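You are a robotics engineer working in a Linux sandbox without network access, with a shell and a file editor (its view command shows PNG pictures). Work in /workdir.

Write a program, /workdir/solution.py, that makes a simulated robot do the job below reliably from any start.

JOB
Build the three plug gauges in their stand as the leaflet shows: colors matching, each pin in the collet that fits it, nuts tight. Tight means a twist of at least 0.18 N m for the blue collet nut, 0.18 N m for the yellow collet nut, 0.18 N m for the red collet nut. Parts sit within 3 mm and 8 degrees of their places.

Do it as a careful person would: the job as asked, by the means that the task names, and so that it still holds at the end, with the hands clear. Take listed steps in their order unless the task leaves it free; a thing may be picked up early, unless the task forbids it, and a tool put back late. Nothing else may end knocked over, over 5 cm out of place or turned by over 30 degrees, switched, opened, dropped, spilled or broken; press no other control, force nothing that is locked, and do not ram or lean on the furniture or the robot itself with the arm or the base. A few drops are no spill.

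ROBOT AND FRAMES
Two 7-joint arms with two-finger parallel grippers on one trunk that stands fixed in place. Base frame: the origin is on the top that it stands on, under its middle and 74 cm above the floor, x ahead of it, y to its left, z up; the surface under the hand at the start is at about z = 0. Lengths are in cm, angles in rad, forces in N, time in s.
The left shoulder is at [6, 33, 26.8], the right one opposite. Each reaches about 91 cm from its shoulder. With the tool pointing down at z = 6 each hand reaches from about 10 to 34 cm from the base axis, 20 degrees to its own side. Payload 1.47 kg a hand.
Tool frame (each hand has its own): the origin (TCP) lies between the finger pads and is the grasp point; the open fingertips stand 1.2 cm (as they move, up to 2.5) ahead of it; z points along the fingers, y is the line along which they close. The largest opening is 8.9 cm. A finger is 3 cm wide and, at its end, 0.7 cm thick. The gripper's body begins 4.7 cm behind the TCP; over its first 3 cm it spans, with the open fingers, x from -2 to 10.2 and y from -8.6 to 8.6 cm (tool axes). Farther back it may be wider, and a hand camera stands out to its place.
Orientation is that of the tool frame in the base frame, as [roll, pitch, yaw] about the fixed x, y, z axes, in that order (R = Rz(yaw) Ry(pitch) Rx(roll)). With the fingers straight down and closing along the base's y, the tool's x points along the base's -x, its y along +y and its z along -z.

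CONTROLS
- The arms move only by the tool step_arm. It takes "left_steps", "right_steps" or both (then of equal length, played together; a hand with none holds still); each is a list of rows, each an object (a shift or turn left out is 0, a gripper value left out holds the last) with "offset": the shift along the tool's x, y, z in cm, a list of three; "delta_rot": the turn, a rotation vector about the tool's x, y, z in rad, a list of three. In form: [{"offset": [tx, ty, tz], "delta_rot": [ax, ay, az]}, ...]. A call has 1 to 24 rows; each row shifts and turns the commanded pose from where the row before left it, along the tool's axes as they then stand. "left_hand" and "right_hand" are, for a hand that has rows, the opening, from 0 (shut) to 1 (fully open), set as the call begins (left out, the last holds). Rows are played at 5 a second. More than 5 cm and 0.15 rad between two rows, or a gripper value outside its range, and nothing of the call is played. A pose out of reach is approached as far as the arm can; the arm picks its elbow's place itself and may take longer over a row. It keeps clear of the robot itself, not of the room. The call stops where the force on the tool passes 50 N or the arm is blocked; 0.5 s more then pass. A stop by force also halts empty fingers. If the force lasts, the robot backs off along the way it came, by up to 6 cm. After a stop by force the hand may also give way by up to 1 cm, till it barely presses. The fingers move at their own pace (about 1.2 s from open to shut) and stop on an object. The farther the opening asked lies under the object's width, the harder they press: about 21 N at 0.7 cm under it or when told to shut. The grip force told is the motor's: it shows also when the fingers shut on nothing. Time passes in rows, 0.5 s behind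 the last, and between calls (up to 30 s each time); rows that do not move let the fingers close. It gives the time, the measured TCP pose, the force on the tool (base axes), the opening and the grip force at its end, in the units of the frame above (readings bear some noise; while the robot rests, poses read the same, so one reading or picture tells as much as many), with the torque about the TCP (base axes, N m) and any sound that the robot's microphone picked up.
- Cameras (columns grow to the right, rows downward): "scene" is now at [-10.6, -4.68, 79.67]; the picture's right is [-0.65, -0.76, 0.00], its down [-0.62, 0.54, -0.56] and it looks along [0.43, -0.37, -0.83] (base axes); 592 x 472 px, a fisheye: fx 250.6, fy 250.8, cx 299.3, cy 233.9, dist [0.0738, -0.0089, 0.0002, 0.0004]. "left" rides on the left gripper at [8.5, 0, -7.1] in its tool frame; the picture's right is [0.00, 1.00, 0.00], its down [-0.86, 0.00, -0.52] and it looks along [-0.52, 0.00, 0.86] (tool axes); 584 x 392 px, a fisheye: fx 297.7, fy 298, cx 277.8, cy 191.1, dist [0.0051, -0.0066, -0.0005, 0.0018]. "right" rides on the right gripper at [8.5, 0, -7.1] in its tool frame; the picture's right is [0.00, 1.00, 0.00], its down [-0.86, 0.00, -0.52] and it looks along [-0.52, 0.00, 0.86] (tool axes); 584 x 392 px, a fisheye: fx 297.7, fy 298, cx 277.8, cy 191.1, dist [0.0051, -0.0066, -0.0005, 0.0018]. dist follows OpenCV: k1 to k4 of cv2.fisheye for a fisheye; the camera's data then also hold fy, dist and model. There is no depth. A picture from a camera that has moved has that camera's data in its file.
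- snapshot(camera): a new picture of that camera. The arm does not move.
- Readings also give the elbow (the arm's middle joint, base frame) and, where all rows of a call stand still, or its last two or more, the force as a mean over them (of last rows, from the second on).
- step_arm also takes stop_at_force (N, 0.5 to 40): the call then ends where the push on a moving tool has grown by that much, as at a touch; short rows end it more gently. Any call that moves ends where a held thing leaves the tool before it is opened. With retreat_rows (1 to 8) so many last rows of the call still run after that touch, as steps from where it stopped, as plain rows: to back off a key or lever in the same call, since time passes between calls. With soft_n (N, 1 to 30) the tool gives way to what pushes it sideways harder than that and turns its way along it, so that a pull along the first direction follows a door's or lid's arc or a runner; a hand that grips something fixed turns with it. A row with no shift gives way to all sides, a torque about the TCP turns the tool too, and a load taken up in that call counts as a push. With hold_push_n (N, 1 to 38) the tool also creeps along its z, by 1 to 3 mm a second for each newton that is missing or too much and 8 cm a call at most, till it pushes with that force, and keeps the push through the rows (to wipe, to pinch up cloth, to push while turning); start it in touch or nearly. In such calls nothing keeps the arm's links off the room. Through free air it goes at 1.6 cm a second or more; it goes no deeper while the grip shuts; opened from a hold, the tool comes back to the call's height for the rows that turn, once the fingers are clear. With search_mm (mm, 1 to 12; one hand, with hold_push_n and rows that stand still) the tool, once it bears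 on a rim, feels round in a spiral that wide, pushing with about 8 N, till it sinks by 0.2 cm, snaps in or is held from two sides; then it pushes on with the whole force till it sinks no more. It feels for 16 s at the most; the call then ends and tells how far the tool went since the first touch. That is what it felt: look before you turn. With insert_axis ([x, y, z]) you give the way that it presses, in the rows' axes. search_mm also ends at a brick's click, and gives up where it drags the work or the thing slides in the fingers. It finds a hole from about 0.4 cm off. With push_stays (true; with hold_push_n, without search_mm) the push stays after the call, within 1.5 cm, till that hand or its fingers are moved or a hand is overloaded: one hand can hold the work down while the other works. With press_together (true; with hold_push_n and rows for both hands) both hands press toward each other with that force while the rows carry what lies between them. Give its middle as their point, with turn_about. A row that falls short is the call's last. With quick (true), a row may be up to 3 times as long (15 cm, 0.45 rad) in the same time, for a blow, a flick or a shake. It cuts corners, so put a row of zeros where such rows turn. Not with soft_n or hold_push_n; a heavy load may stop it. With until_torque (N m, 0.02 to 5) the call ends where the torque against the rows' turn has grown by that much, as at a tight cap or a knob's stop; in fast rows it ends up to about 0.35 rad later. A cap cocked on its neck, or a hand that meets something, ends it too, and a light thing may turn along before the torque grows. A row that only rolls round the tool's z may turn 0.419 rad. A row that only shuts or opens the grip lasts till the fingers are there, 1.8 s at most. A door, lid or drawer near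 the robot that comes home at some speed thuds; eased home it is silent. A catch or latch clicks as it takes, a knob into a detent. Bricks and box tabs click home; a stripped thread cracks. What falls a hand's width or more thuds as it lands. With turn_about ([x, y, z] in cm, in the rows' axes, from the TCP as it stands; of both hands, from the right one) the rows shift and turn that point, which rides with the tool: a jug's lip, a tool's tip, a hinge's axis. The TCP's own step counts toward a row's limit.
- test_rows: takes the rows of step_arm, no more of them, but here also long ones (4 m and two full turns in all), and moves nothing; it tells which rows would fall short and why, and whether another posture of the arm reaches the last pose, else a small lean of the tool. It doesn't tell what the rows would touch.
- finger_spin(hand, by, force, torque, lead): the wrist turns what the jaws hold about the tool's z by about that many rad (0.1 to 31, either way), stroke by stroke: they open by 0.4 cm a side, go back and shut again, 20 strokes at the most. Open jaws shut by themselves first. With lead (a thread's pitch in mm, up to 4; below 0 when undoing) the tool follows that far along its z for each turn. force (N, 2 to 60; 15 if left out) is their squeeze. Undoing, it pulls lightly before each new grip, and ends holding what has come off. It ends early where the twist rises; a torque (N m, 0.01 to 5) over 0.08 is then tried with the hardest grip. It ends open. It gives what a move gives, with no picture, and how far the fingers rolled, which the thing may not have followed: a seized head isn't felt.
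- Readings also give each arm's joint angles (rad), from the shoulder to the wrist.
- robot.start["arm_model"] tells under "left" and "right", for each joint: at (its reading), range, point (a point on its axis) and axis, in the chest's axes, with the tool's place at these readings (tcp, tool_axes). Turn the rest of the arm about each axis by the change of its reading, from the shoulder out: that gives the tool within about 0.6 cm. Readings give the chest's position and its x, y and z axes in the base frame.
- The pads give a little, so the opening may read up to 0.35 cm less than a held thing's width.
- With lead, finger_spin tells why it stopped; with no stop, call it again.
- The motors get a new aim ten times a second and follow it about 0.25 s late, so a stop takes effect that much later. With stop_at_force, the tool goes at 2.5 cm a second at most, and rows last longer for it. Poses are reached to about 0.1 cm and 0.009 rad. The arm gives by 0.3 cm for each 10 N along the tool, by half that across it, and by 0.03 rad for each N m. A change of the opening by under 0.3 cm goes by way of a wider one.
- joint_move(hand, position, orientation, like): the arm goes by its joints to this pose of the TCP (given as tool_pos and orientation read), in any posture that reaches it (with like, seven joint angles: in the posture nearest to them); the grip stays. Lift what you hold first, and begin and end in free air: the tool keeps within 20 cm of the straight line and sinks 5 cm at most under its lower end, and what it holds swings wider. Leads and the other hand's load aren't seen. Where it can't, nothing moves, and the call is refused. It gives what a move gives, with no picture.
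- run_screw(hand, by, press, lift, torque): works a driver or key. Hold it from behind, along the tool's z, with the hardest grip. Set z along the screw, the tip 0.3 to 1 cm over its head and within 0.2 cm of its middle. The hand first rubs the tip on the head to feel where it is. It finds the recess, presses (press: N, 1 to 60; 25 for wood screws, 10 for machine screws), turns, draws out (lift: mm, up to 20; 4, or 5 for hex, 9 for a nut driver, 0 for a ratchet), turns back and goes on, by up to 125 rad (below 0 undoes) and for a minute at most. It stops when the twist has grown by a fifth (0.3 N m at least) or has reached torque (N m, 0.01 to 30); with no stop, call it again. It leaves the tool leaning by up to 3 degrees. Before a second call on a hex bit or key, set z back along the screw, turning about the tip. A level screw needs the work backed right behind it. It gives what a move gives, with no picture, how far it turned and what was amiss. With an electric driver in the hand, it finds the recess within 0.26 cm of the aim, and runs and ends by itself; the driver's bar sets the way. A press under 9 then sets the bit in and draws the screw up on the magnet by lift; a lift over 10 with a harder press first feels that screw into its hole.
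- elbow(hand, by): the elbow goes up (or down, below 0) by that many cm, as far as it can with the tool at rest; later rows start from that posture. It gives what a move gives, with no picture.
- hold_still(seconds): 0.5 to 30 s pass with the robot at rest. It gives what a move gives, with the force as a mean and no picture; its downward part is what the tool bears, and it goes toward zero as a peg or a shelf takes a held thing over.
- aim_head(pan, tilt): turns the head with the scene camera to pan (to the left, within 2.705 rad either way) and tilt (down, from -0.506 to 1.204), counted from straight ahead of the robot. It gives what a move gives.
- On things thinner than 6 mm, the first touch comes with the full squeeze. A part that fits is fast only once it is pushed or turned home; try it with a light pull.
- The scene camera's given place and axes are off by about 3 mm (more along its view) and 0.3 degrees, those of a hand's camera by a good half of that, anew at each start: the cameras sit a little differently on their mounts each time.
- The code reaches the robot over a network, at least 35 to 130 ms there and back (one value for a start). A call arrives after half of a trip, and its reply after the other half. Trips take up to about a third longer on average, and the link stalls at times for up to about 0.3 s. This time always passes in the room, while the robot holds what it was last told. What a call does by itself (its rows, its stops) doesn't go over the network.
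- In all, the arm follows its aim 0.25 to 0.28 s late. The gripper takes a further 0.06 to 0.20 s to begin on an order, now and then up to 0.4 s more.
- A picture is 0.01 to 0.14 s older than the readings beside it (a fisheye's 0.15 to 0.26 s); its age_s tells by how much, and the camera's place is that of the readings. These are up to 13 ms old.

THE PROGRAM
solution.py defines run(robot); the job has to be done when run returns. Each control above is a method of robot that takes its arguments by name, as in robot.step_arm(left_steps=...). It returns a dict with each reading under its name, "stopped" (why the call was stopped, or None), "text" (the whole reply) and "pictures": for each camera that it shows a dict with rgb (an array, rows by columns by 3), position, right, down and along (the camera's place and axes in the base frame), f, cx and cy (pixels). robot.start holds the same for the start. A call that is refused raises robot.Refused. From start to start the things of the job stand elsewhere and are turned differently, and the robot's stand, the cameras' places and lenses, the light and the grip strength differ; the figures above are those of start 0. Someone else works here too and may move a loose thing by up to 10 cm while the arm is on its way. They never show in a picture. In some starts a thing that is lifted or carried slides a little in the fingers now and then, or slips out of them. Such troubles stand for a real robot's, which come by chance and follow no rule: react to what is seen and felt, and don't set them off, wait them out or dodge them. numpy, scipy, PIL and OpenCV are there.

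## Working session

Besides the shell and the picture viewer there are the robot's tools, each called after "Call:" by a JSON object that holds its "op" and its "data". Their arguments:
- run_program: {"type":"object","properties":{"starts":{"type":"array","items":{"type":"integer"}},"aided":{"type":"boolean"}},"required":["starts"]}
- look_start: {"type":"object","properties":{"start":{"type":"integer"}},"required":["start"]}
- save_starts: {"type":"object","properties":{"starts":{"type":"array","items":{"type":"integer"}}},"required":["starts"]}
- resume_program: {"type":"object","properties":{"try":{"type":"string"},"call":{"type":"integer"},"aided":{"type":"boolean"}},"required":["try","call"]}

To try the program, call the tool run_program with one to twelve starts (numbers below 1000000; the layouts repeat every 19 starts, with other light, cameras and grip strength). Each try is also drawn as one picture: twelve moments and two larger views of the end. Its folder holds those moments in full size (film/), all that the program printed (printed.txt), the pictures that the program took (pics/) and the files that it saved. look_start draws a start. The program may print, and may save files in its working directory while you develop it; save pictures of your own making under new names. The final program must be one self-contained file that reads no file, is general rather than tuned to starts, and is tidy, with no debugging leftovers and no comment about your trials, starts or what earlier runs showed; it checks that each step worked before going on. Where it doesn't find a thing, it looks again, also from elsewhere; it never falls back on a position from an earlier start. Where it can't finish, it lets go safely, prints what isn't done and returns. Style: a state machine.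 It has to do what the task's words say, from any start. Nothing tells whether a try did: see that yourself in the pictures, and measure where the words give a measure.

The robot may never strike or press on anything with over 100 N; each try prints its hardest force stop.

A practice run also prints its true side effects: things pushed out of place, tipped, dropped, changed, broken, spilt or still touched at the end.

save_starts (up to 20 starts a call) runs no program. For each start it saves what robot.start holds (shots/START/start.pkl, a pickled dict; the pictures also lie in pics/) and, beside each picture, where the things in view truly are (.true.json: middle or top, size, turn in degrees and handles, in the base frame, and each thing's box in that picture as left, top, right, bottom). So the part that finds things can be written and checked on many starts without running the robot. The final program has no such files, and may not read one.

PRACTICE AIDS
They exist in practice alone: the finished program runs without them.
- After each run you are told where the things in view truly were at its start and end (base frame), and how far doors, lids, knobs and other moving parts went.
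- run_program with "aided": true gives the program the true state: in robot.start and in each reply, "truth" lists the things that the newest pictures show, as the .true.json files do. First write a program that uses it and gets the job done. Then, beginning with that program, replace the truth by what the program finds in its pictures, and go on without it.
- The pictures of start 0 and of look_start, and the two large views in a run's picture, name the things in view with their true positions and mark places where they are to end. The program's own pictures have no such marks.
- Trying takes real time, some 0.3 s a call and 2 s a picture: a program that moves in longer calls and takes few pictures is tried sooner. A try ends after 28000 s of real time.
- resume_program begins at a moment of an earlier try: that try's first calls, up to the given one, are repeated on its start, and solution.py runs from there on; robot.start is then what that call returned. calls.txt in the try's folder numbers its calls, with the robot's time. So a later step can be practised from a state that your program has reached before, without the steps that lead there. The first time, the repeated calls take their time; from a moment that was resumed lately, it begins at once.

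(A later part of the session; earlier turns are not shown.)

View /workdir/tmp/grp0.png

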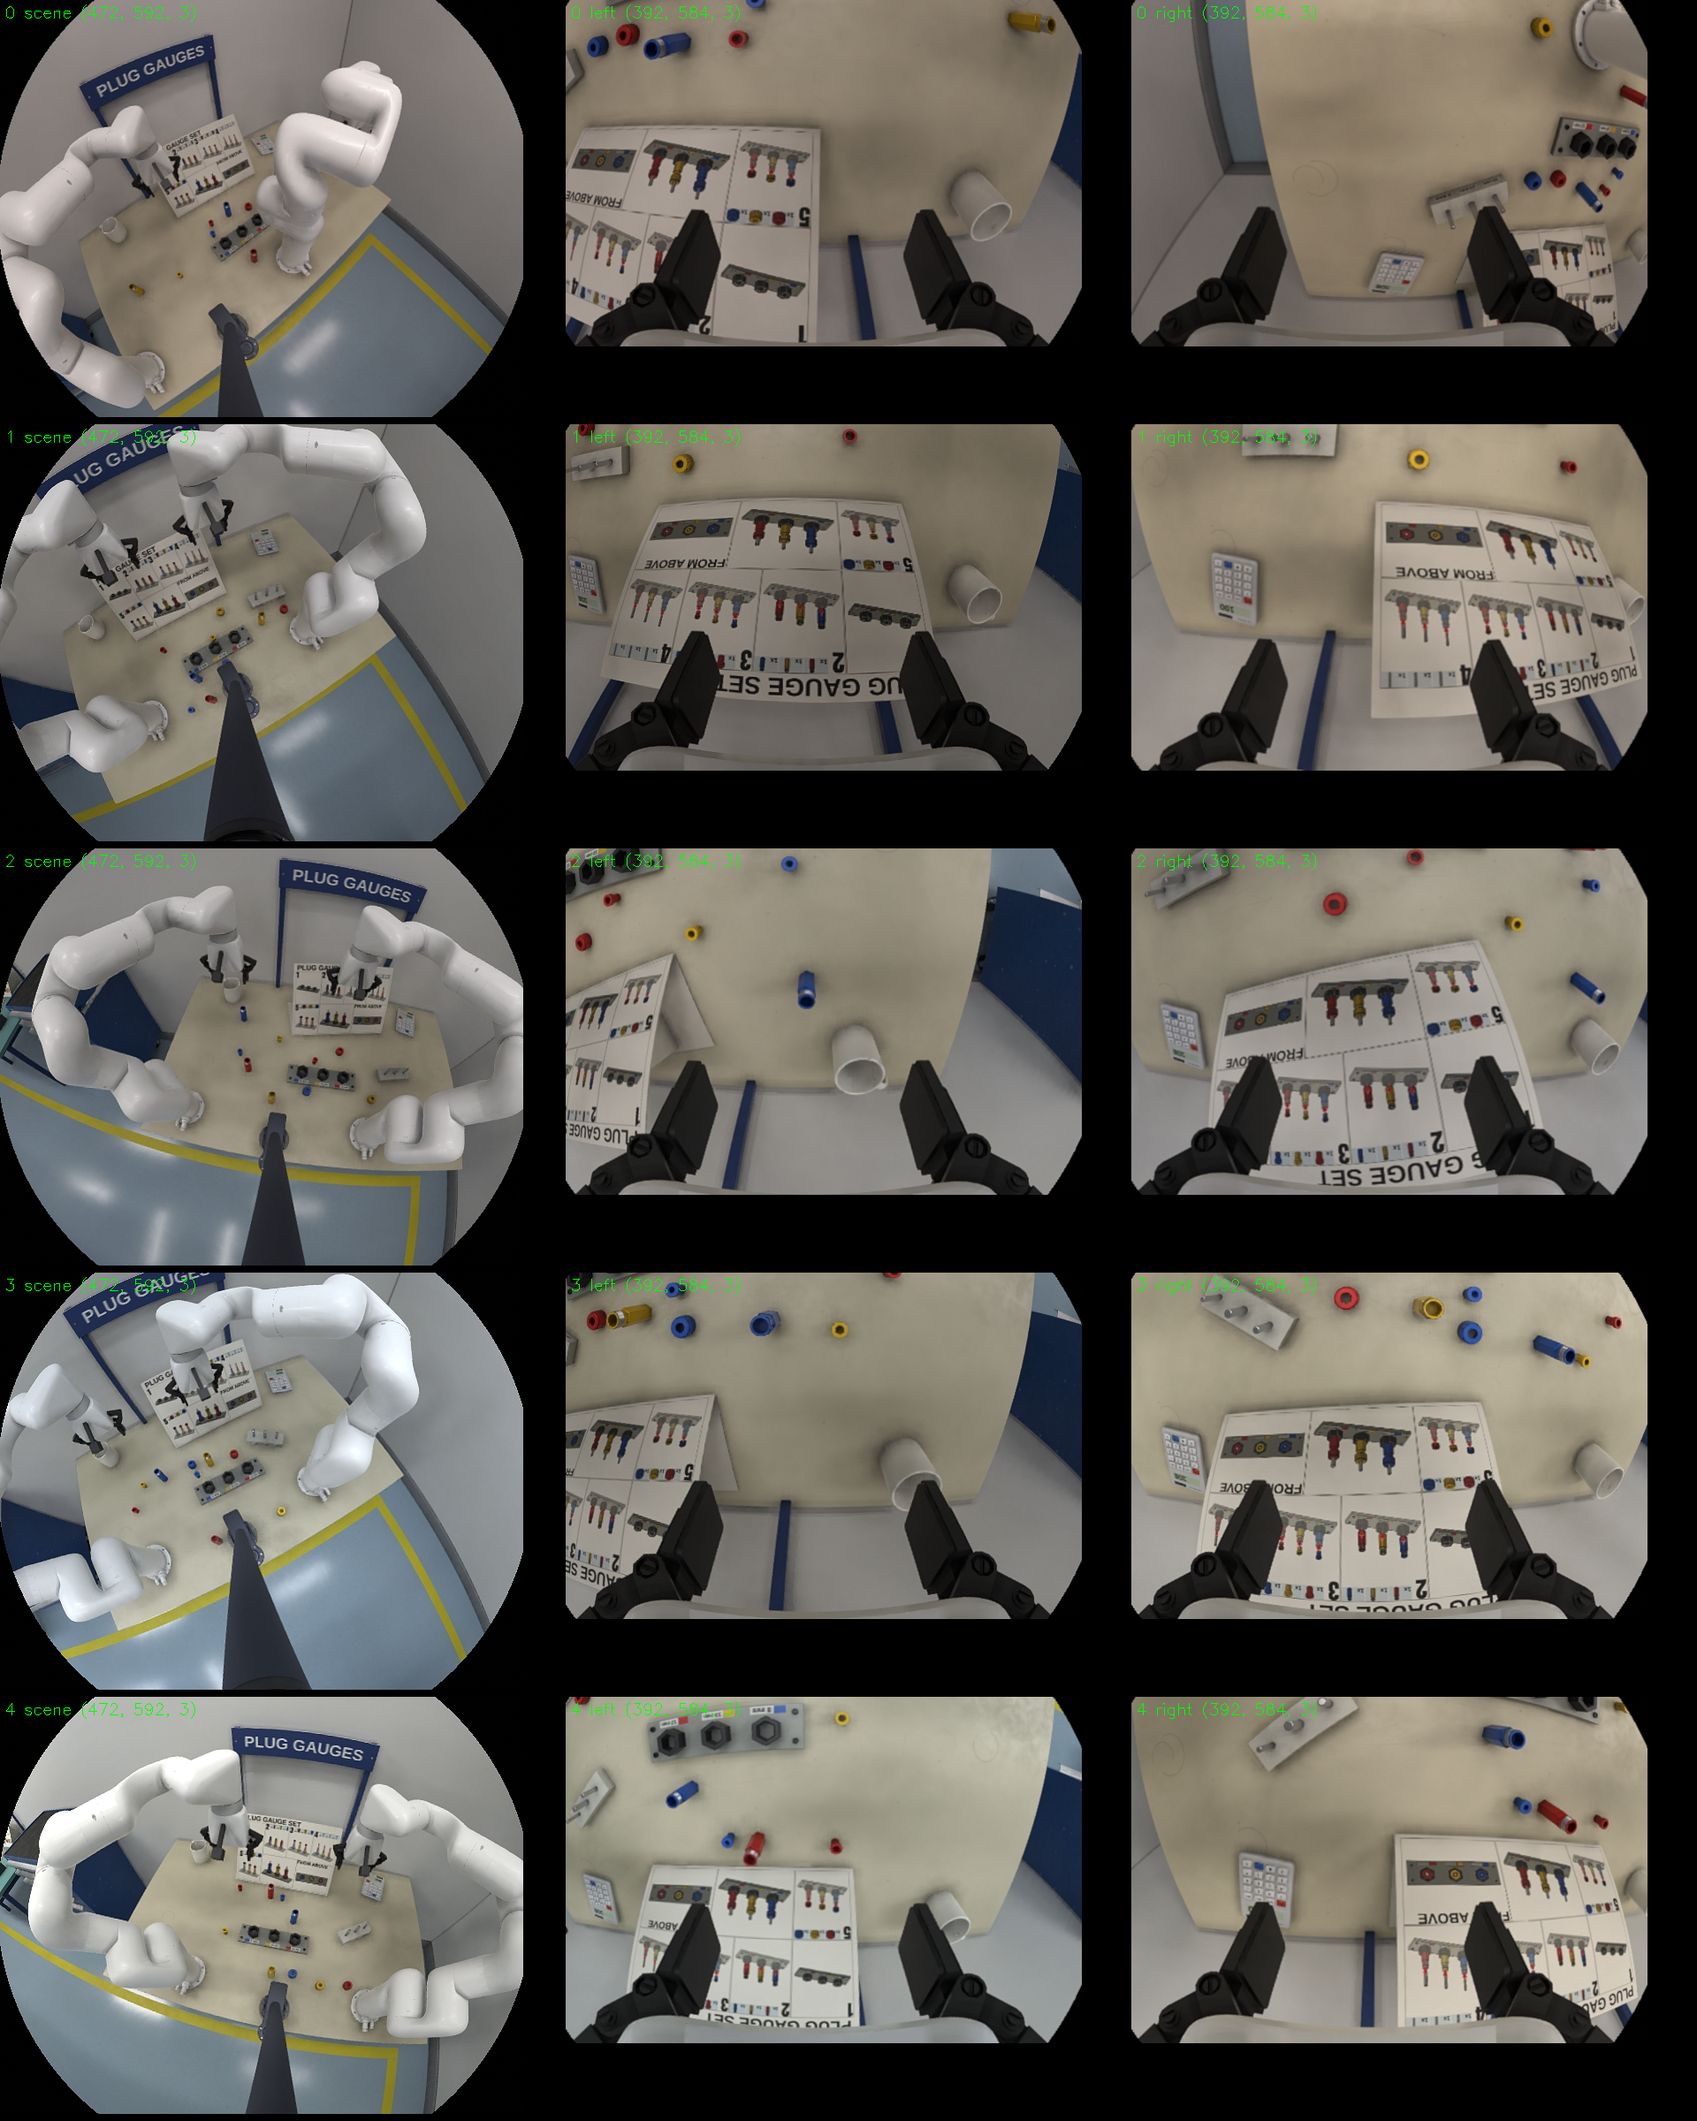

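View /workdir/runs/002_start1/pics/000_scene.png

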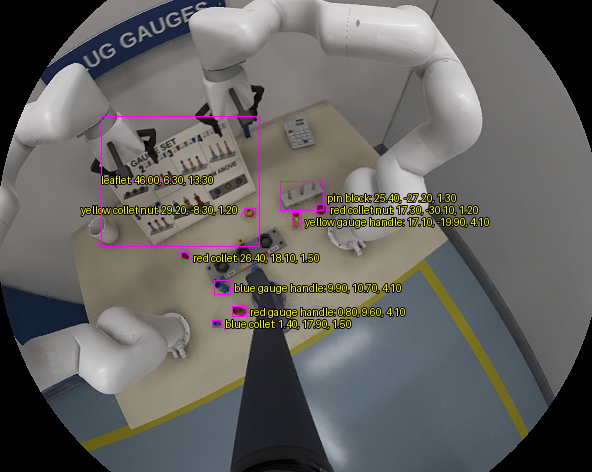

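View /workdir/tmp/grp1.png

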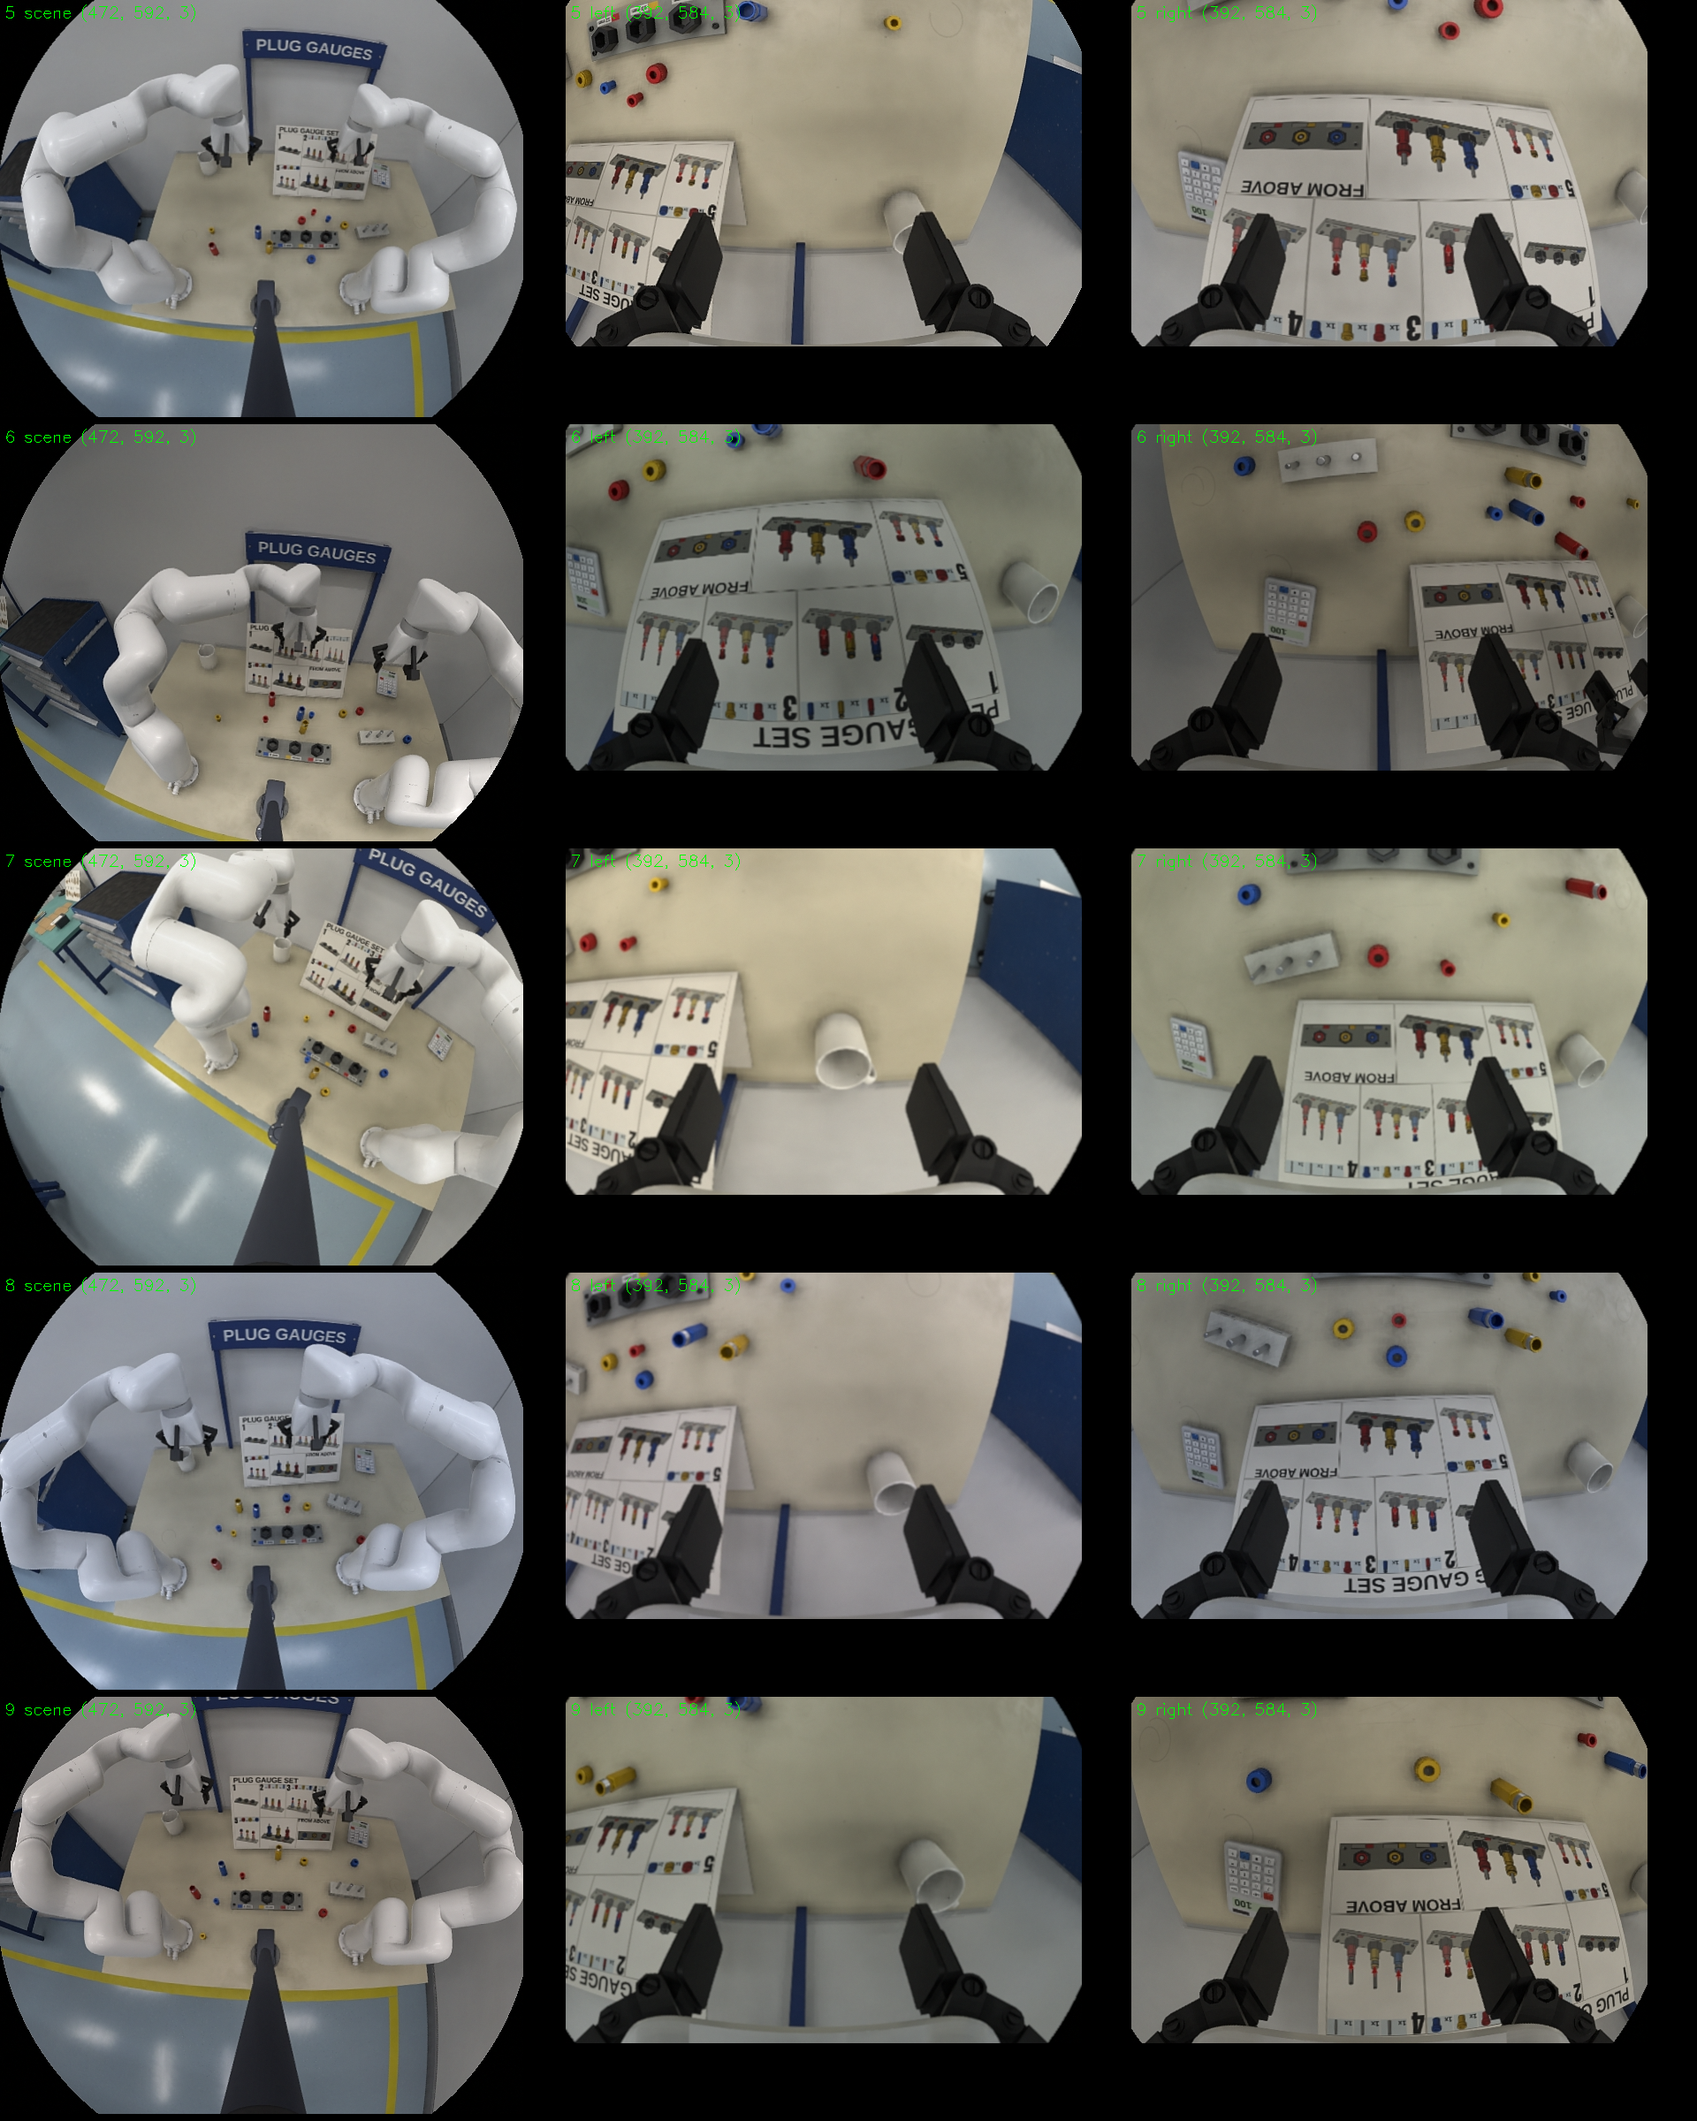

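```bash
cd /workdir; cat > tmp/layouts.py <<'E'
import json,glob,numpy as np
L={}
for s in range(19):
    T={}
    for f in glob.glob(f'shots/{s}/pics/*.true.json'):
        for t in json.load(open(f))['things']: T[t['name']]=t
    L[s]=T
if __name__=='__main__':
    names=sorted({n for T in L.values() for n in T})
    print(names)
    for s,T in L.items():
        print(s,'; '.join(f"{n.replace('gauge ','').replace('collet nut','nut')} {T[n]['centre'][0]:.0f},{T[n]['centre'][1]:.0f}"+(f" y{T[n]['yaw']:.0f}" if n in('leaflet','pin block') else '')+(f" TILT{T[n]['tilt']}" if T[n]['tilt'] else '') for n in names if n in T))
    for n in names: print(n,{tuple(T[n]['size']) for T in L.values() if n in T},{T[n]['centre'][2] for T in L.values() if n in T})
E
python3 tmp/layouts.py; python3 -c "import matplotlib; print(matplotlib.__version__)"; pip list 2>/dev/null
```

```text
['blue collet', 'blue collet nut', 'blue gauge handle', 'calculator', 'leaflet', 'medium gauge pin', 'mug', 'pin block', 'red collet', 'red collet nut', 'red gauge handle', 'thick gauge pin', 'thin gauge pin', 'yellow collet', 'yellow collet nut', 'yellow gauge handle']
0 blue collet 34,-16; blue nut 35,-41; blue handle 38,-26; leaflet 59,-29 y-93; medium pin 37,-50; mug 62,20; pin block 39,-54 y-70; red collet 38,-18; red nut 35,-35; red handle 15,-22; thick pin 39,-54; thin pin 40,-58; yellow collet 27,4; yellow nut 8,-46; yellow handle 32,21
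1 blue collet 1,18; blue nut 10,-1; blue handle 10,11; leaflet 46,6 y-91; medium pin 26,-23; pin block 25,-27 y-97; red collet 26,18; red nut 17,-30; red handle 1,10; thick pin 25,-27; thin pin 25,-32; yellow collet 21,-1; yellow nut 29,-8; yellow handle 17,-20
2 blue collet 31,18; blue nut 20,-10; blue handle 49,20; leaflet 57,-20 y-78; medium pin 31,-41; mug 62,30; pin block 32,-45 y-79; red collet 32,-12; red nut 39,-22; red handle 25,14; thick pin 32,-45; thin pin 32,-50; yellow collet 40,4; yellow nut 20,-35; yellow handle 14,3
3 blue collet 29,5; blue nut 34,6; blue handle 34,18; leaflet 55,-12 y-88; medium pin 33,-22; mug 58,40; pin block 30,-25 y-125; red collet 27,33; red nut 30,-11; red handle 2,8; thick pin 30,-25; thin pin 28,-29; yellow collet 36,27; yellow nut 1,-16; yellow handle 31,-1
4 blue collet 45,5; blue nut 14,-4; blue handle 35,-1; calculator 62,-37; leaflet 61,6 y-91; medium pin 32,-23; pin block 34,-27 y-59; red collet 46,24; red nut 13,-25; red handle 46,10; thick pin 34,-27; thin pin 37,-30; yellow collet 25,24; yellow nut 11,-14; yellow handle 12,3
5 blue collet 35,-25; blue nut 18,-17; blue handle 27,3; calculator 62,-57; leaflet 56,-23 y-92; medium pin 29,-39; mug 62,30; pin block 30,-44 y-83; red collet 38,-19; red nut 34,-14; red handle 20,20; thick pin 30,-44; thin pin 30,-48; yellow collet 28,22; yellow nut 32,-32; yellow handle 21,-1
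6 blue collet 36,-10; blue nut 28,-51; blue handle 35,-6; calculator 56,-47; leaflet 54,-2 y-86; medium pin 28,-32; pin block 28,-37 y-86; red collet 32,7; red nut 40,-31; red handle 40,6; thick pin 28,-37; thin pin 29,-41; yellow collet 29,26; yellow nut 38,-24; yellow handle 29,-8
7 blue collet 20,4; blue nut 32,-25; blue handle 20,26; leaflet 60,2 y-90; medium pin 42,-14; mug 62,40; pin block 42,-19 y-79; red collet 44,5; red nut 42,-6; red handle 28,26; thick pin 42,-19; thin pin 43,-23; yellow collet 36,13; yellow nut 13,-7; yellow handle 16,-0
8 blue collet 24,16; blue nut 37,-11; blue handle 30,1; leaflet 54,-14 y-87; medium pin 34,-31; mug 58,35; pin block 32,-35 y-115; red collet 31,-11; red nut 17,-39; red handle 10,15; thick pin 32,-35; thin pin 31,-39; yellow collet 22,10; yellow nut 33,-19; yellow handle 32,8
9 blue collet 20,19; blue nut 39,-37; blue handle 32,17; calculator 56,-42; leaflet 54,-6 y-89; medium pin 26,-27; mug 58,45; pin block 26,-32 y-96; red collet 31,10; red nut 16,-21; red handle 22,27; thick pin 26,-32; thin pin 26,-36; yellow collet 6,22; yellow nut 38,-15; yellow handle 40,-4
10 blue collet 35,6; blue nut 40,-24; blue handle 30,24; leaflet 60,1 y-91; medium pin 33,-26; mug 62,40; pin block 31,-30 y-115; red collet 38,26; red nut 26,-48; red handle 29,14; thick pin 31,-30; thin pin 29,-34; yellow collet 14,18; yellow nut 36,-13; yellow handle 15,13
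11 blue collet 44,19; blue nut 35,-36; blue handle 35,44; leaflet 60,14 y-85; medium pin 29,-16; mug 62,50; pin block 28,-20 y-101; red collet 13,43; red nut 36,11; red handle 15,13; thick pin 28,-20; thin pin 27,-25; yellow collet 13,8; yellow nut 34,-5; yellow handle 38,4
12 blue collet 15,16; blue nut 36,-41; blue handle 22,32; leaflet 60,6 y-88; medium pin 42,-16; mug 62,40; pin block 40,-20 y-119; red collet 32,10; red nut 25,-35; red handle 38,-0; thick pin 40,-20; thin pin 38,-24; yellow collet 28,27; yellow nut 37,-6; yellow handle 39,10
13 blue collet 14,26; blue nut 39,9; blue handle 36,1; leaflet 60,4 y-85; medium pin 36,-21; mug 62,50; pin block 34,-25 y-108; red collet 45,16; red nut 17,-24; red handle 32,34; thick pin 34,-25; thin pin 33,-29; yellow collet 41,33; yellow nut 7,-10; yellow handle 43,42
14 blue collet 19,37; blue nut 22,10; blue handle 27,17; leaflet 49,6 y-90; medium pin 25,-16; mug 52,55; red collet 22,51; red nut 15,-24; red handle 34,18; thick pin 26,-21; thin pin 26,-25; yellow collet 37,33; yellow nut 28,7; yellow handle 9,10
15 blue collet 21,7; blue nut 43,-8; blue handle 14,20; leaflet 58,11 y-89; medium pin 26,-24; mug 62,45; pin block 25,-28 y-111; red collet 45,3; red nut 47,-26; red handle 19,17; thick pin 25,-28; thin pin 23,-32; yellow collet 20,24; yellow nut 55,-22; yellow handle 33,24
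16 blue collet 10,9; blue nut 27,-43; blue handle 5,-8; leaflet 58,-24 y-83; medium pin 35,-45; mug 62,20; pin block 36,-49 y-78; red collet 37,1; red nut 25,-66; red handle 28,1; thick pin 36,-49; thin pin 37,-53; yellow collet 42,-21; yellow nut 42,-63; yellow handle 38,-28
17 blue collet 41,-10; blue nut 36,-18; blue handle 12,12; calculator 62,-57; leaflet 60,-11 y-92; medium pin 29,-36; mug 62,30; pin block 32,-40 y-53; red collet 28,5; red nut 40,-3; red handle 12,-5; thick pin 32,-40; thin pin 34,-44; yellow collet 18,8; yellow nut 16,-15; yellow handle 39,3
18 blue collet 45,2; blue nut 20,-29; blue handle 35,-1; calculator 62,-37; leaflet 60,2 y-96; medium pin 40,-16; pin block 40,-21 y-88; red collet 39,33; red nut 38,-8; red handle 32,33; thick pin 40,-21; thin pin 40,-25; yellow collet 20,33; yellow nut 32,-12; yellow handle 44,35
blue collet {(2.1, 2.1, 2.9)} {1.5}
blue collet nut {(3.2, 3.2, 2.3)} {1.2}
blue gauge handle {(2.4, 2.8, 8.2)} {4.1}
calculator {(10.0, 14.5, 2.0)} {1.0}
leaflet {(42.0, 19.3, 26.5)} {13.3}
medium gauge pin {(1.0, 1.0, 6.4)} {3.7}
mug {(11.6, 7.8, 9.5)} {4.8}
pin block {(14.4, 5.0, 2.6)} {1.3}
red collet {(2.1, 2.1, 2.9)} {1.5}
red collet nut {(3.2, 3.2, 2.3)} {1.2}
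red gauge handle {(2.4, 2.8, 8.2)} {4.1}
thick gauge pin {(1.2, 1.2, 6.4)} {3.7}
thin gauge pin {(0.8, 0.8, 6.4)} {3.7}
yellow collet {(2.1, 2.1, 2.9)} {1.5}
yellow collet nut {(3.2, 3.2, 2.3)} {1.2}
yellow gauge handle {(2.4, 2.8, 8.2)} {4.1}Traceback (most recent call last):
  File "<string>", line 1, in <module>
    import matplotlib; print(matplotlib.__version__)
    ^^^^^^^^^^^^^^^^^
ModuleNotFoundError: No module named 'matplotlib'
```

```bash
cd /workdir; cat > tmp/lib0.py <<'E'
import numpy as np, cv2, pickle, time
from scipy.spatial.transform import Rotation as Rot
def down(yaw):
    return Rot.from_euler('xyz',[np.pi,0,np.pi+yaw]).as_matrix()
class R0:
    def __init__(s,robot):
        s.r=robot; s.last=robot.start; s.n=0; s.shots=[]
    def pose(s,h):
        return np.array(s.last[h+'_tool_pos'],float),Rot.from_euler('xyz',s.last[h+'_orientation']).as_matrix()
    def call(s,name,**k):
        t=time.time()
        r=getattr(s.r,name)(**k)
        if 'left_tool_pos' in r: s.last=r
        s.n+=1
        return r
    def rows(s,p,R,p1,R1,step=4.5,ang=0.14):
        w=Rot.from_matrix(R.T@R1).as_rotvec()
        n=max(1,int(np.ceil(max(np.linalg.norm(p1-p)/step,np.linalg.norm(w)/ang))))
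        out=[]
        for i in range(n):
            Ri=R@Rot.from_rotvec(w*i/n).as_matrix()
            out.append({'offset':(Ri.T@(p1-p)/n).tolist(),'delta_rot':(w/n).tolist()})
        return out
    def go(s,h,p1,R1=None,grip=None,step=4.5,**k):
        p,R=s.pose(h); p1=np.array(p1,float)
        if R1 is None: R1=R
        rows=s.rows(p,R,p1,R1,step)
        for i in range(0,len(rows),24):
            a={h+'_steps':rows[i:i+24]}
            if grip is not None: a[h+'_hand']=grip
            r=s.call('step_arm',**a,**k)
            if r['stopped']: print('STOP',r['stopped']); break
        q,Q=s.pose(h)
        print('go',h,np.round(p1,2),'err',np.round(q-p1,2),np.round(Rot.from_matrix(R1.T@Q).as_rotvec(),3),'q',s.last[h+'_joint angles'],'t',s.last['t'])
        return r
    def snap(s,c,tag=''):
        r=s.call('snapshot',camera=c)
        p=dict(r['pictures'][c]); p['tag']=tag; p['cam']=c
        if c!='scene': p['tcp'],p['R']=s.pose(c); p['opening']=s.last[c+'_opening']
        p['truth']=r.get('truth')
        s.shots.append(p)
        return p
    def save(s): pickle.dump(s.shots,open('shots.pkl','wb'))
E
cat tmp/lib0.py > solution.py; cat >> solution.py <<'E'
def run(robot):
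    b=R0(robot)
    print([m for m in dir(robot) if not m.startswith('_')])
    print(robot.start.get('truth'))
    r=b.go('left',[25,35,32],down(0))
    print(r['text']); print(r.keys(), r['pictures'].keys())
    r=b.go('right',[35,-6,27],down(0))
    p=b.snap('right','leaflet')
    r=b.call('snapshot',camera='right'); print(r['text'],r.keys())
    b.go('right',[38,-12,20],down(0)@Rot.from_rotvec([0,-0.35,0]).as_matrix()); b.snap('right','leaflet')
    b.go('right',[38,2,20],down(0)@Rot.from_rotvec([0,-0.35,0]).as_matrix()); b.snap('right','leaflet')
    b.go('right',[22,0,20],down(0)); b.snap('right','stand')
    b.go('right',[22,0,10],down(0)); b.snap('right','stand')
    b.go('right',[22,0,20],down(0))
    b.go('right',[26,-32,20],down(0)); b.snap('right','pins')
    b.go('right',[26,-32,11],down(0)); b.snap('right','pins')
    b.go('right',[26,-32,25],down(0))
    b.go('left',[32,17,25],down(0))
    b.go('left',[32,17,13],down(0)); b.snap('left','handle')
    b.go('left',[32,17,25],down(0))
    r=b.call('aim_head',pan=0,tilt=1.2); print(r['text'],r['pictures'].keys())
    b.snap('scene')
    b.save()
E
```

```text
(no output)
```

Call:
{"op": "run_program", "data": {"starts": [9], "aided": true}}

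```text
start 9: the program ran to its end; ended at 21 s after 24 calls; force stops 0; side effects: none; picture: runs/003_start9/film.png
truly, at the start (base frame, cm): blue gauge handle middle [32.5, 17.4, 4.1], turned -13.0 degrees; blue collet middle [19.5, 18.9, 1.5], turned -153.0 degrees; thin gauge pin middle [25.5, -36.1, 3.7], turned -96.0 degrees; yellow gauge handle middle [40.4, -4.1, 4.1], turned -89.0 degrees; yellow collet middle [6.0, 22.4, 1.5], turned -31.0 degrees; medium gauge pin middle [26.4, -27.1, 3.7], turned -96.0 degrees; red gauge handle middle [22.0, 27.0, 4.1], turned -29.0 degrees; red collet middle [30.6, 9.8, 1.5], turned -60.0 degrees; thick gauge pin middle [25.9, -31.6, 3.7], turned -96.0 degrees; blue collet nut middle [39.4, -37.0, 1.2], turned -54.0 degrees; yellow collet nut middle [38.5, -14.8, 1.2], turned 60.0 degrees; red collet nut middle [16.5, -21.2, 1.2], turned -15.0 degrees; leaflet middle [54.5, -6.2, 13.3], turned -89.0 degrees; pin block middle [25.9, -31.6, 1.3], turned -96.0 degrees; mug middle [57.5, 45.0, 4.8], turned 50.0 degrees; calculator middle [56.5, -42.0, 1.0], turned -104.0 degrees
truly, at the end (base frame, cm): blue gauge handle middle [32.5, 17.4, 4.1], turned -13.0 degrees; blue collet middle [19.5, 18.9, 1.5], turned -153.0 degrees; thin gauge pin middle [25.5, -36.1, 3.7], turned -96.0 degrees; yellow gauge handle middle [40.4, -4.1, 4.1], turned -89.0 degrees; yellow collet middle [6.0, 22.4, 1.5], turned -31.0 degrees; medium gauge pin middle [26.4, -27.1, 3.7], turned -96.0 degrees; red gauge handle middle [22.0, 27.0, 4.1], turned -29.0 degrees; red collet middle [30.6, 9.8, 1.5], turned -60.0 degrees; thick gauge pin middle [25.9, -31.6, 3.7], turned -96.0 degrees; blue collet nut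 middle [39.4, -37.0, 1.2], turned -54.0 degrees; yellow collet nut middle [38.5, -14.8, 1.2], turned 60.0 degrees; red collet nut middle [16.5, -21.2, 1.2], turned -15.0 degrees; pin block middle [25.9, -31.6, 1.3], turned -96.0 degrees; leaflet middle [54.5, -6.2, 13.3], turned -89.0 degrees; calculator middle [56.5, -42.0, 1.0], turned -104.0 degrees; mug middle [57.5, 45.0, 4.8], turned 50.0 degrees
 tool's z of", 'chest position', 'chest axes', 'head pan, tilt', 'truth', 'pictures']) dict_keys([])
go right [35. -6. 27.] err [0.34 0.01 0.14] [ 0.004 -0.002  0.001] q [1.576, -0.363, -0.726, 2.182, -0.255, 1.248, -2.176] t 2.9
taken dict_keys(['stopped', 'text', 'taken', 'truth', 'pictures'])
go right [ 38. -12.  20.] err [-0.45  0.09 -0.18] [-0.     0.003  0.004] q [1.319, -0.543, -0.604, 2.62, -0.74, 0.848, -1.927] t 4.2
go right [38.  2. 20.] err [ 0.01 -0.05 -0.04] [-0.001 -0.004 -0.005] q [1.487, -0.099, -0.55, 2.292, -0.487, 0.775, -1.888] t 6.3
go right [22.  0. 20.] err [ 0.21 -0.16  0.29] [-0.006  0.002 -0.002] q [1.646, -0.368, -0.499, 2.44, -0.197, 1.035, -1.866] t 8.5
go right [22.  0. 10.] err [ 0.09 -0.12 -0.24] [0.005 0.002 0.007] q [1.653, -0.136, -0.546, 2.588, -0.113, 0.679, -1.934] t 9.7
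go right [22.  0. 20.] err [-0.38  0.17  0.13] [-0.004  0.    -0.001] q [1.658, -0.363, -0.492, 2.443, -0.197, 1.026, -1.848] t 10.9
go right [ 26. -32.  20.] err [0.34 0.1  0.18] [-0.001 -0.002 -0.002] q [0.997, -1.354, -0.675, 2.806, -0.66, 1.616, -2.354] t 13.1
go right [ 26. -32.  11.] err [-0.13  0.25 -0.13] [ 0.004 -0.    -0.002] q [0.89, -1.335, -0.949, 3.021, -0.932, 1.408, -2.353] t 14.3
go right [ 26. -32.  25.] err [-0.1  -0.34 -0.09] [ 0.006 -0.005 -0.004] q [1.026, -1.332, -0.569, 2.686, -0.564, 1.717, -2.361] t 15.7
go left [32. 17. 25.] err [-0.24 -0.21  0.34] [-0.006  0.003  0.001] q [1.133, -0.668, -0.461, 2.487, -0.291, 1.286, -2.293] t 17.2
go left [32. 17. 13.] err [ 0.    0.01 -0.03] [ 0.002 -0.002  0.001] q [1.117, -0.497, -0.586, 2.744, -0.358, 0.852, -2.311] t 18.4
go left [32. 17. 25.] err [ 0.09  0.43 -0.07] [ 0.009 -0.005  0.002] q [1.124, -0.689, -0.478, 2.51, -0.309, 1.267, -2.307] t 19.6
t: 20.6
left_tool_pos: [32.1, 17.41, 24.92]
left_orientation: [-3.134, 0.002, 3.141]
left_ft_force: [-0.5, 0.2, -0.8]
left_ft_torque: [-0.03, 0.0, 0.01]
left_opening: 8.86
left_finger_force: 0.0
left_joint angles: [1.126, -0.686, -0.48, 2.508, -0.307, 1.269, -2.307]
left_elbow: [1.71, 47.46, 52.39]
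right_tool_pos: [25.9, -32.34, 24.94]
right_orientation: [-3.138, 0.001, -3.14]
right_ft_force: [1.1, -0.1, 0.3]
right_ft_torque: [0.0, 0.01, -0.03]
right_opening: 8.84
right_finger_force: 0.0
right_joint angles: [1.026, -1.33, -0.571, 2.684, -0.562, 1.719, -2.361]
right_elbow: [-5.94, -57.81, 37.84]
chest position: [-0.02, 0.01, 26.81]
chest axes: [[1.0, 0.0, 0.0], [0.0, 1.0, 0.0], [0.0, 0.0, 1.0]]
head pan, tilt: [0.002, 1.201] dict_keys([])
```

```bash
cd /workdir; ls runs/003_start9 runs/003_start9/pics; head -c 5000 runs/003_start9/printed.txt | cut -c1-900; cat runs/003_start9/calls.txt | cut -c1-200 | head -8
```

```text
runs/003_start9:
calls.txt
film
film.png
pics
printed.txt
shots.pkl
solution.py

runs/003_start9/pics:
000_left.json
000_left.png
000_right.json
000_right.png
000_scene.json
000_scene.png
003_right.json
003_right.png
004_right.json
004_right.png
006_right.json
006_right.png
009_right.json
009_right.png
011_right.json
011_right.png
013_right.json
013_right.png
017_right.json
017_right.png
019_right.json
019_right.png
024_left.json
024_left.png
027_scene.json
027_scene.png
['Refused', 'start']
[{'name': 'blue gauge handle', 'centre': [32.5, 17.4, 4.1], 'size': [2.4, 2.8, 8.2], 'yaw': -13.0, 'tilt': 0, 'foot_top_z': [0.0, 8.2]}, {'name': 'blue collet', 'centre': [19.5, 18.9, 1.5], 'size': [2.1, 2.1, 2.9], 'yaw': -153.0, 'tilt': 0, 'foot_top_z': [0.0, 2.9]}, {'name': 'thin gauge pin', 'centre': [25.5, -36.1, 3.7], 'size': [0.8, 0.8, 6.4], 'yaw': -96.0, 'tilt': 0, 'foot_top_z': [0.5, 6.9]}, {'name': 'yellow gauge handle', 'centre': [40.4, -4.1, 4.1], 'size': [2.4, 2.8, 8.2], 'yaw': -89.0, 'tilt': 0, 'foot_top_z': [0.0, 8.2]}, {'name': 'yellow collet', 'centre': [6.0, 22.4, 1.5], 'size': [2.1, 2.1, 2.9], 'yaw': -31.0, 'tilt': 0, 'foot_top_z': [0.0, 2.9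]}, {'name': 'medium gauge pin', 'centre': [26.4, -27.1, 3.7], 'size': [1.0, 1.0, 6.4], 'yaw': -96.0, 'tilt': 0, 'foot_top_z': [0.5, 6.9]}, {'name': 'red gauge handle', 'centre': [22.0, 27.0, 4.1], 'size': [2.4, 2.8, 8.2], 'yaw': -29
go left [25. 35. 32.] err [ 0.    0.19 -0.19] [ 0.002 -0.007 -0.002] q [0.878, -1.243, -0.445, 2.491, -0.44, 1.827, -2.536] t 1.6
t: 1.6
left_tool_pos: [25.0, 35.19, 31.81]
left_orientation: [-3.14, 0.007, -3.14]
left_ft_force: [1.0, 0.0, 0.1]
left_ft_torque: [0.01, -0.03, 0.0]
left_opening: 8.86
left_finger_force: 0.1
left_joint angles: [0.878, -1.243, -0.445, 2.491, -0.44, 1.827, -2.536]
left_elbow: [-8.94, 54.81, 40.62]
right_tool_pos: [41.23, -21.04, 27.12]
right_orientation: [3.141, 0.0, -3.14]
right_ft_force: [-0.5, -0.3, 0.0]
right_ft_torque: [-0.01, 0.01, 0.0]
right_opening: 8.84
right_finger_force: 0.0
right_joint angles: [1.377, -0.59, -0.852, 2.25, -0.445, 1.333, -2.412]
right_elbow: [7.15, -46.94, 53.14]
left joints allow a turn about the tool's z of: [1.92, -6.283]
chest position: [-0.02, 0.01, 26.81]
chest axes: [[1.0, 0.0001, 0.0], [-0.0001, 1.0, 0.0], [0.0, 0.0, 1.0]]
head pan, tilt: [0.033, 1.201]
dict_keys(['stopped', 'text', 't', 'left_tool_pos', 'left_orientation', 'left_ft_force', 'left_ft_torque', 'left_opening', 'left_finger_force', 'left_joint angles', 'left_elbow', 'right_tool_pos', 'right_orientation', 'right_ft_force', 'right_ft_torque', 'right_opening', 'right_finger_force', 'right_joint angles', 'right_elbow', "left joints allow a turn about the tool's z of", 'chest position', 'chest axes', 'head pan, tilt', 'truth', 'pictures']) dict_keys([])
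go right [35. -6. 27.] err [0.34 0.01 0.14] [ 0.004 -0.002  0.001] q [1.576, -0.363, -0.726, 2.182, -0.255, 1.248, -2.176] t 2.9
taken dict_keys(['stopped', 'text', 'taken', 'truth', 'pictures'])
go right [ 38. -12.  20.] err [-0.45  0.09 -0.18] [-0.     0.003  0.004] q [1.319, -0.543, -0.604, 2.62, -0.74, 0.848, -1.927] t 4.2
go right [38.  2. 20.] err [ 0.01 -0.05 -0.04] [-0.001 -0.004 -0.005] q [1.487, -0.099, -0.55, 2.292, -0.487, 0.775, -1.888] t 6.3
go right [22.  0. 20.] err [ 0.21 -0.16  0.29] [-0.006  0.002 -0.002] q [1.646, -0.368, -0.499, 2.44, -0.197, 1.035, -1.866] t 8.5
go right [22.  0. 10.] err [ 0.09 -0.12 -0.24] [0.005 0.002 0.007] q [1.653, -0.136, -0.546, 2.588, -0.113, 0.679, -1.934] t 9.7
go right [22.  0. 20.] err [-0.38  0.17  0.13] [-0.004  0.    -0.001] q [1.658, -0.363, -0.492, 2.443, -0.197, 1.026, -1.848] t 10.9
go right [ 26. -32.  20.] err [0.34 0.1  0.18] [-0.001 -0.002 -0.002] q [0.997, -1.354, -0.675, 2.806, -0.66, 1.616, -2.354] t 13.1
go right [ 26. -32.  11.] err [-0.13  0.25 -0.13] [ 0.004 -0.    -0.002] q [0.89, -1.335, -0.949, 3.021, -0.932, 1.408, -2.353] t 14.3
go right [ 26. -32.  25.] err [-0.1  -0.34 -0.09] [ 0.006 -0.005 -0.004] q [1.026, -1.332, -0.569, 2.686, -0.564, 1.717, -2.361] t 15.7
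go left [32. 17. 25.] err [-0.24 -0.21  0.34] [-0.006  0.003  0.001] q [1.133, -0.668, -0.461, 2.487, -0.291, 1.286, -2.293] t 17.2
go left [32. 17. 13.] err [ 0.    0.01
1 1.6 s step_arm
2 2.9 s step_arm
3 3.0 s snapshot
4 3.0 s snapshot
5 4.2 s step_arm
6 4.2 s snapshot
7 6.3 s step_arm
8 6.4 s snapshot
```

```bash
cd /workdir; cat > tmp/mont.py <<'E'
import sys,cv2,numpy as np
# mont.py out cols scale [r] files...
out=sys.argv[1]; cols=int(sys.argv[2]); sc=float(sys.argv[3]); fs=sys.argv[4:]
rot=False
if fs[0]=='r': rot=True; fs=fs[1:]
ims=[]
for f in fs:
    im=cv2.imread(f)
    if rot: im=im[::-1,::-1].copy()
    im=cv2.resize(im,None,fx=sc,fy=sc,interpolation=cv2.INTER_CUBIC if sc>1 else cv2.INTER_AREA)
    cv2.putText(im,f.split('/')[-1][:-4],(3,12),0,0.4,(0,255,0),1)
    ims.append(im)
H=max(i.shape[0] for i in ims); W=max(i.shape[1] for i in ims)
rows=(len(ims)+cols-1)//cols
o=np.zeros((rows*H,cols*W,3),np.uint8)
for k,i in enumerate(ims): o[k//cols*H:k//cols*H+i.shape[0],k%cols*W:k%cols*W+i.shape[1]]=i
cv2.imwrite(out,o)
E
P=runs/003_start9/pics; python3 tmp/mont.py tmp/a.png 2 1.5 r $P/006_right.png $P/009_right.png $P/011_right.png $P/013_right.png $P/019_right.png $P/024_left.png
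```

```text
(no output)
```

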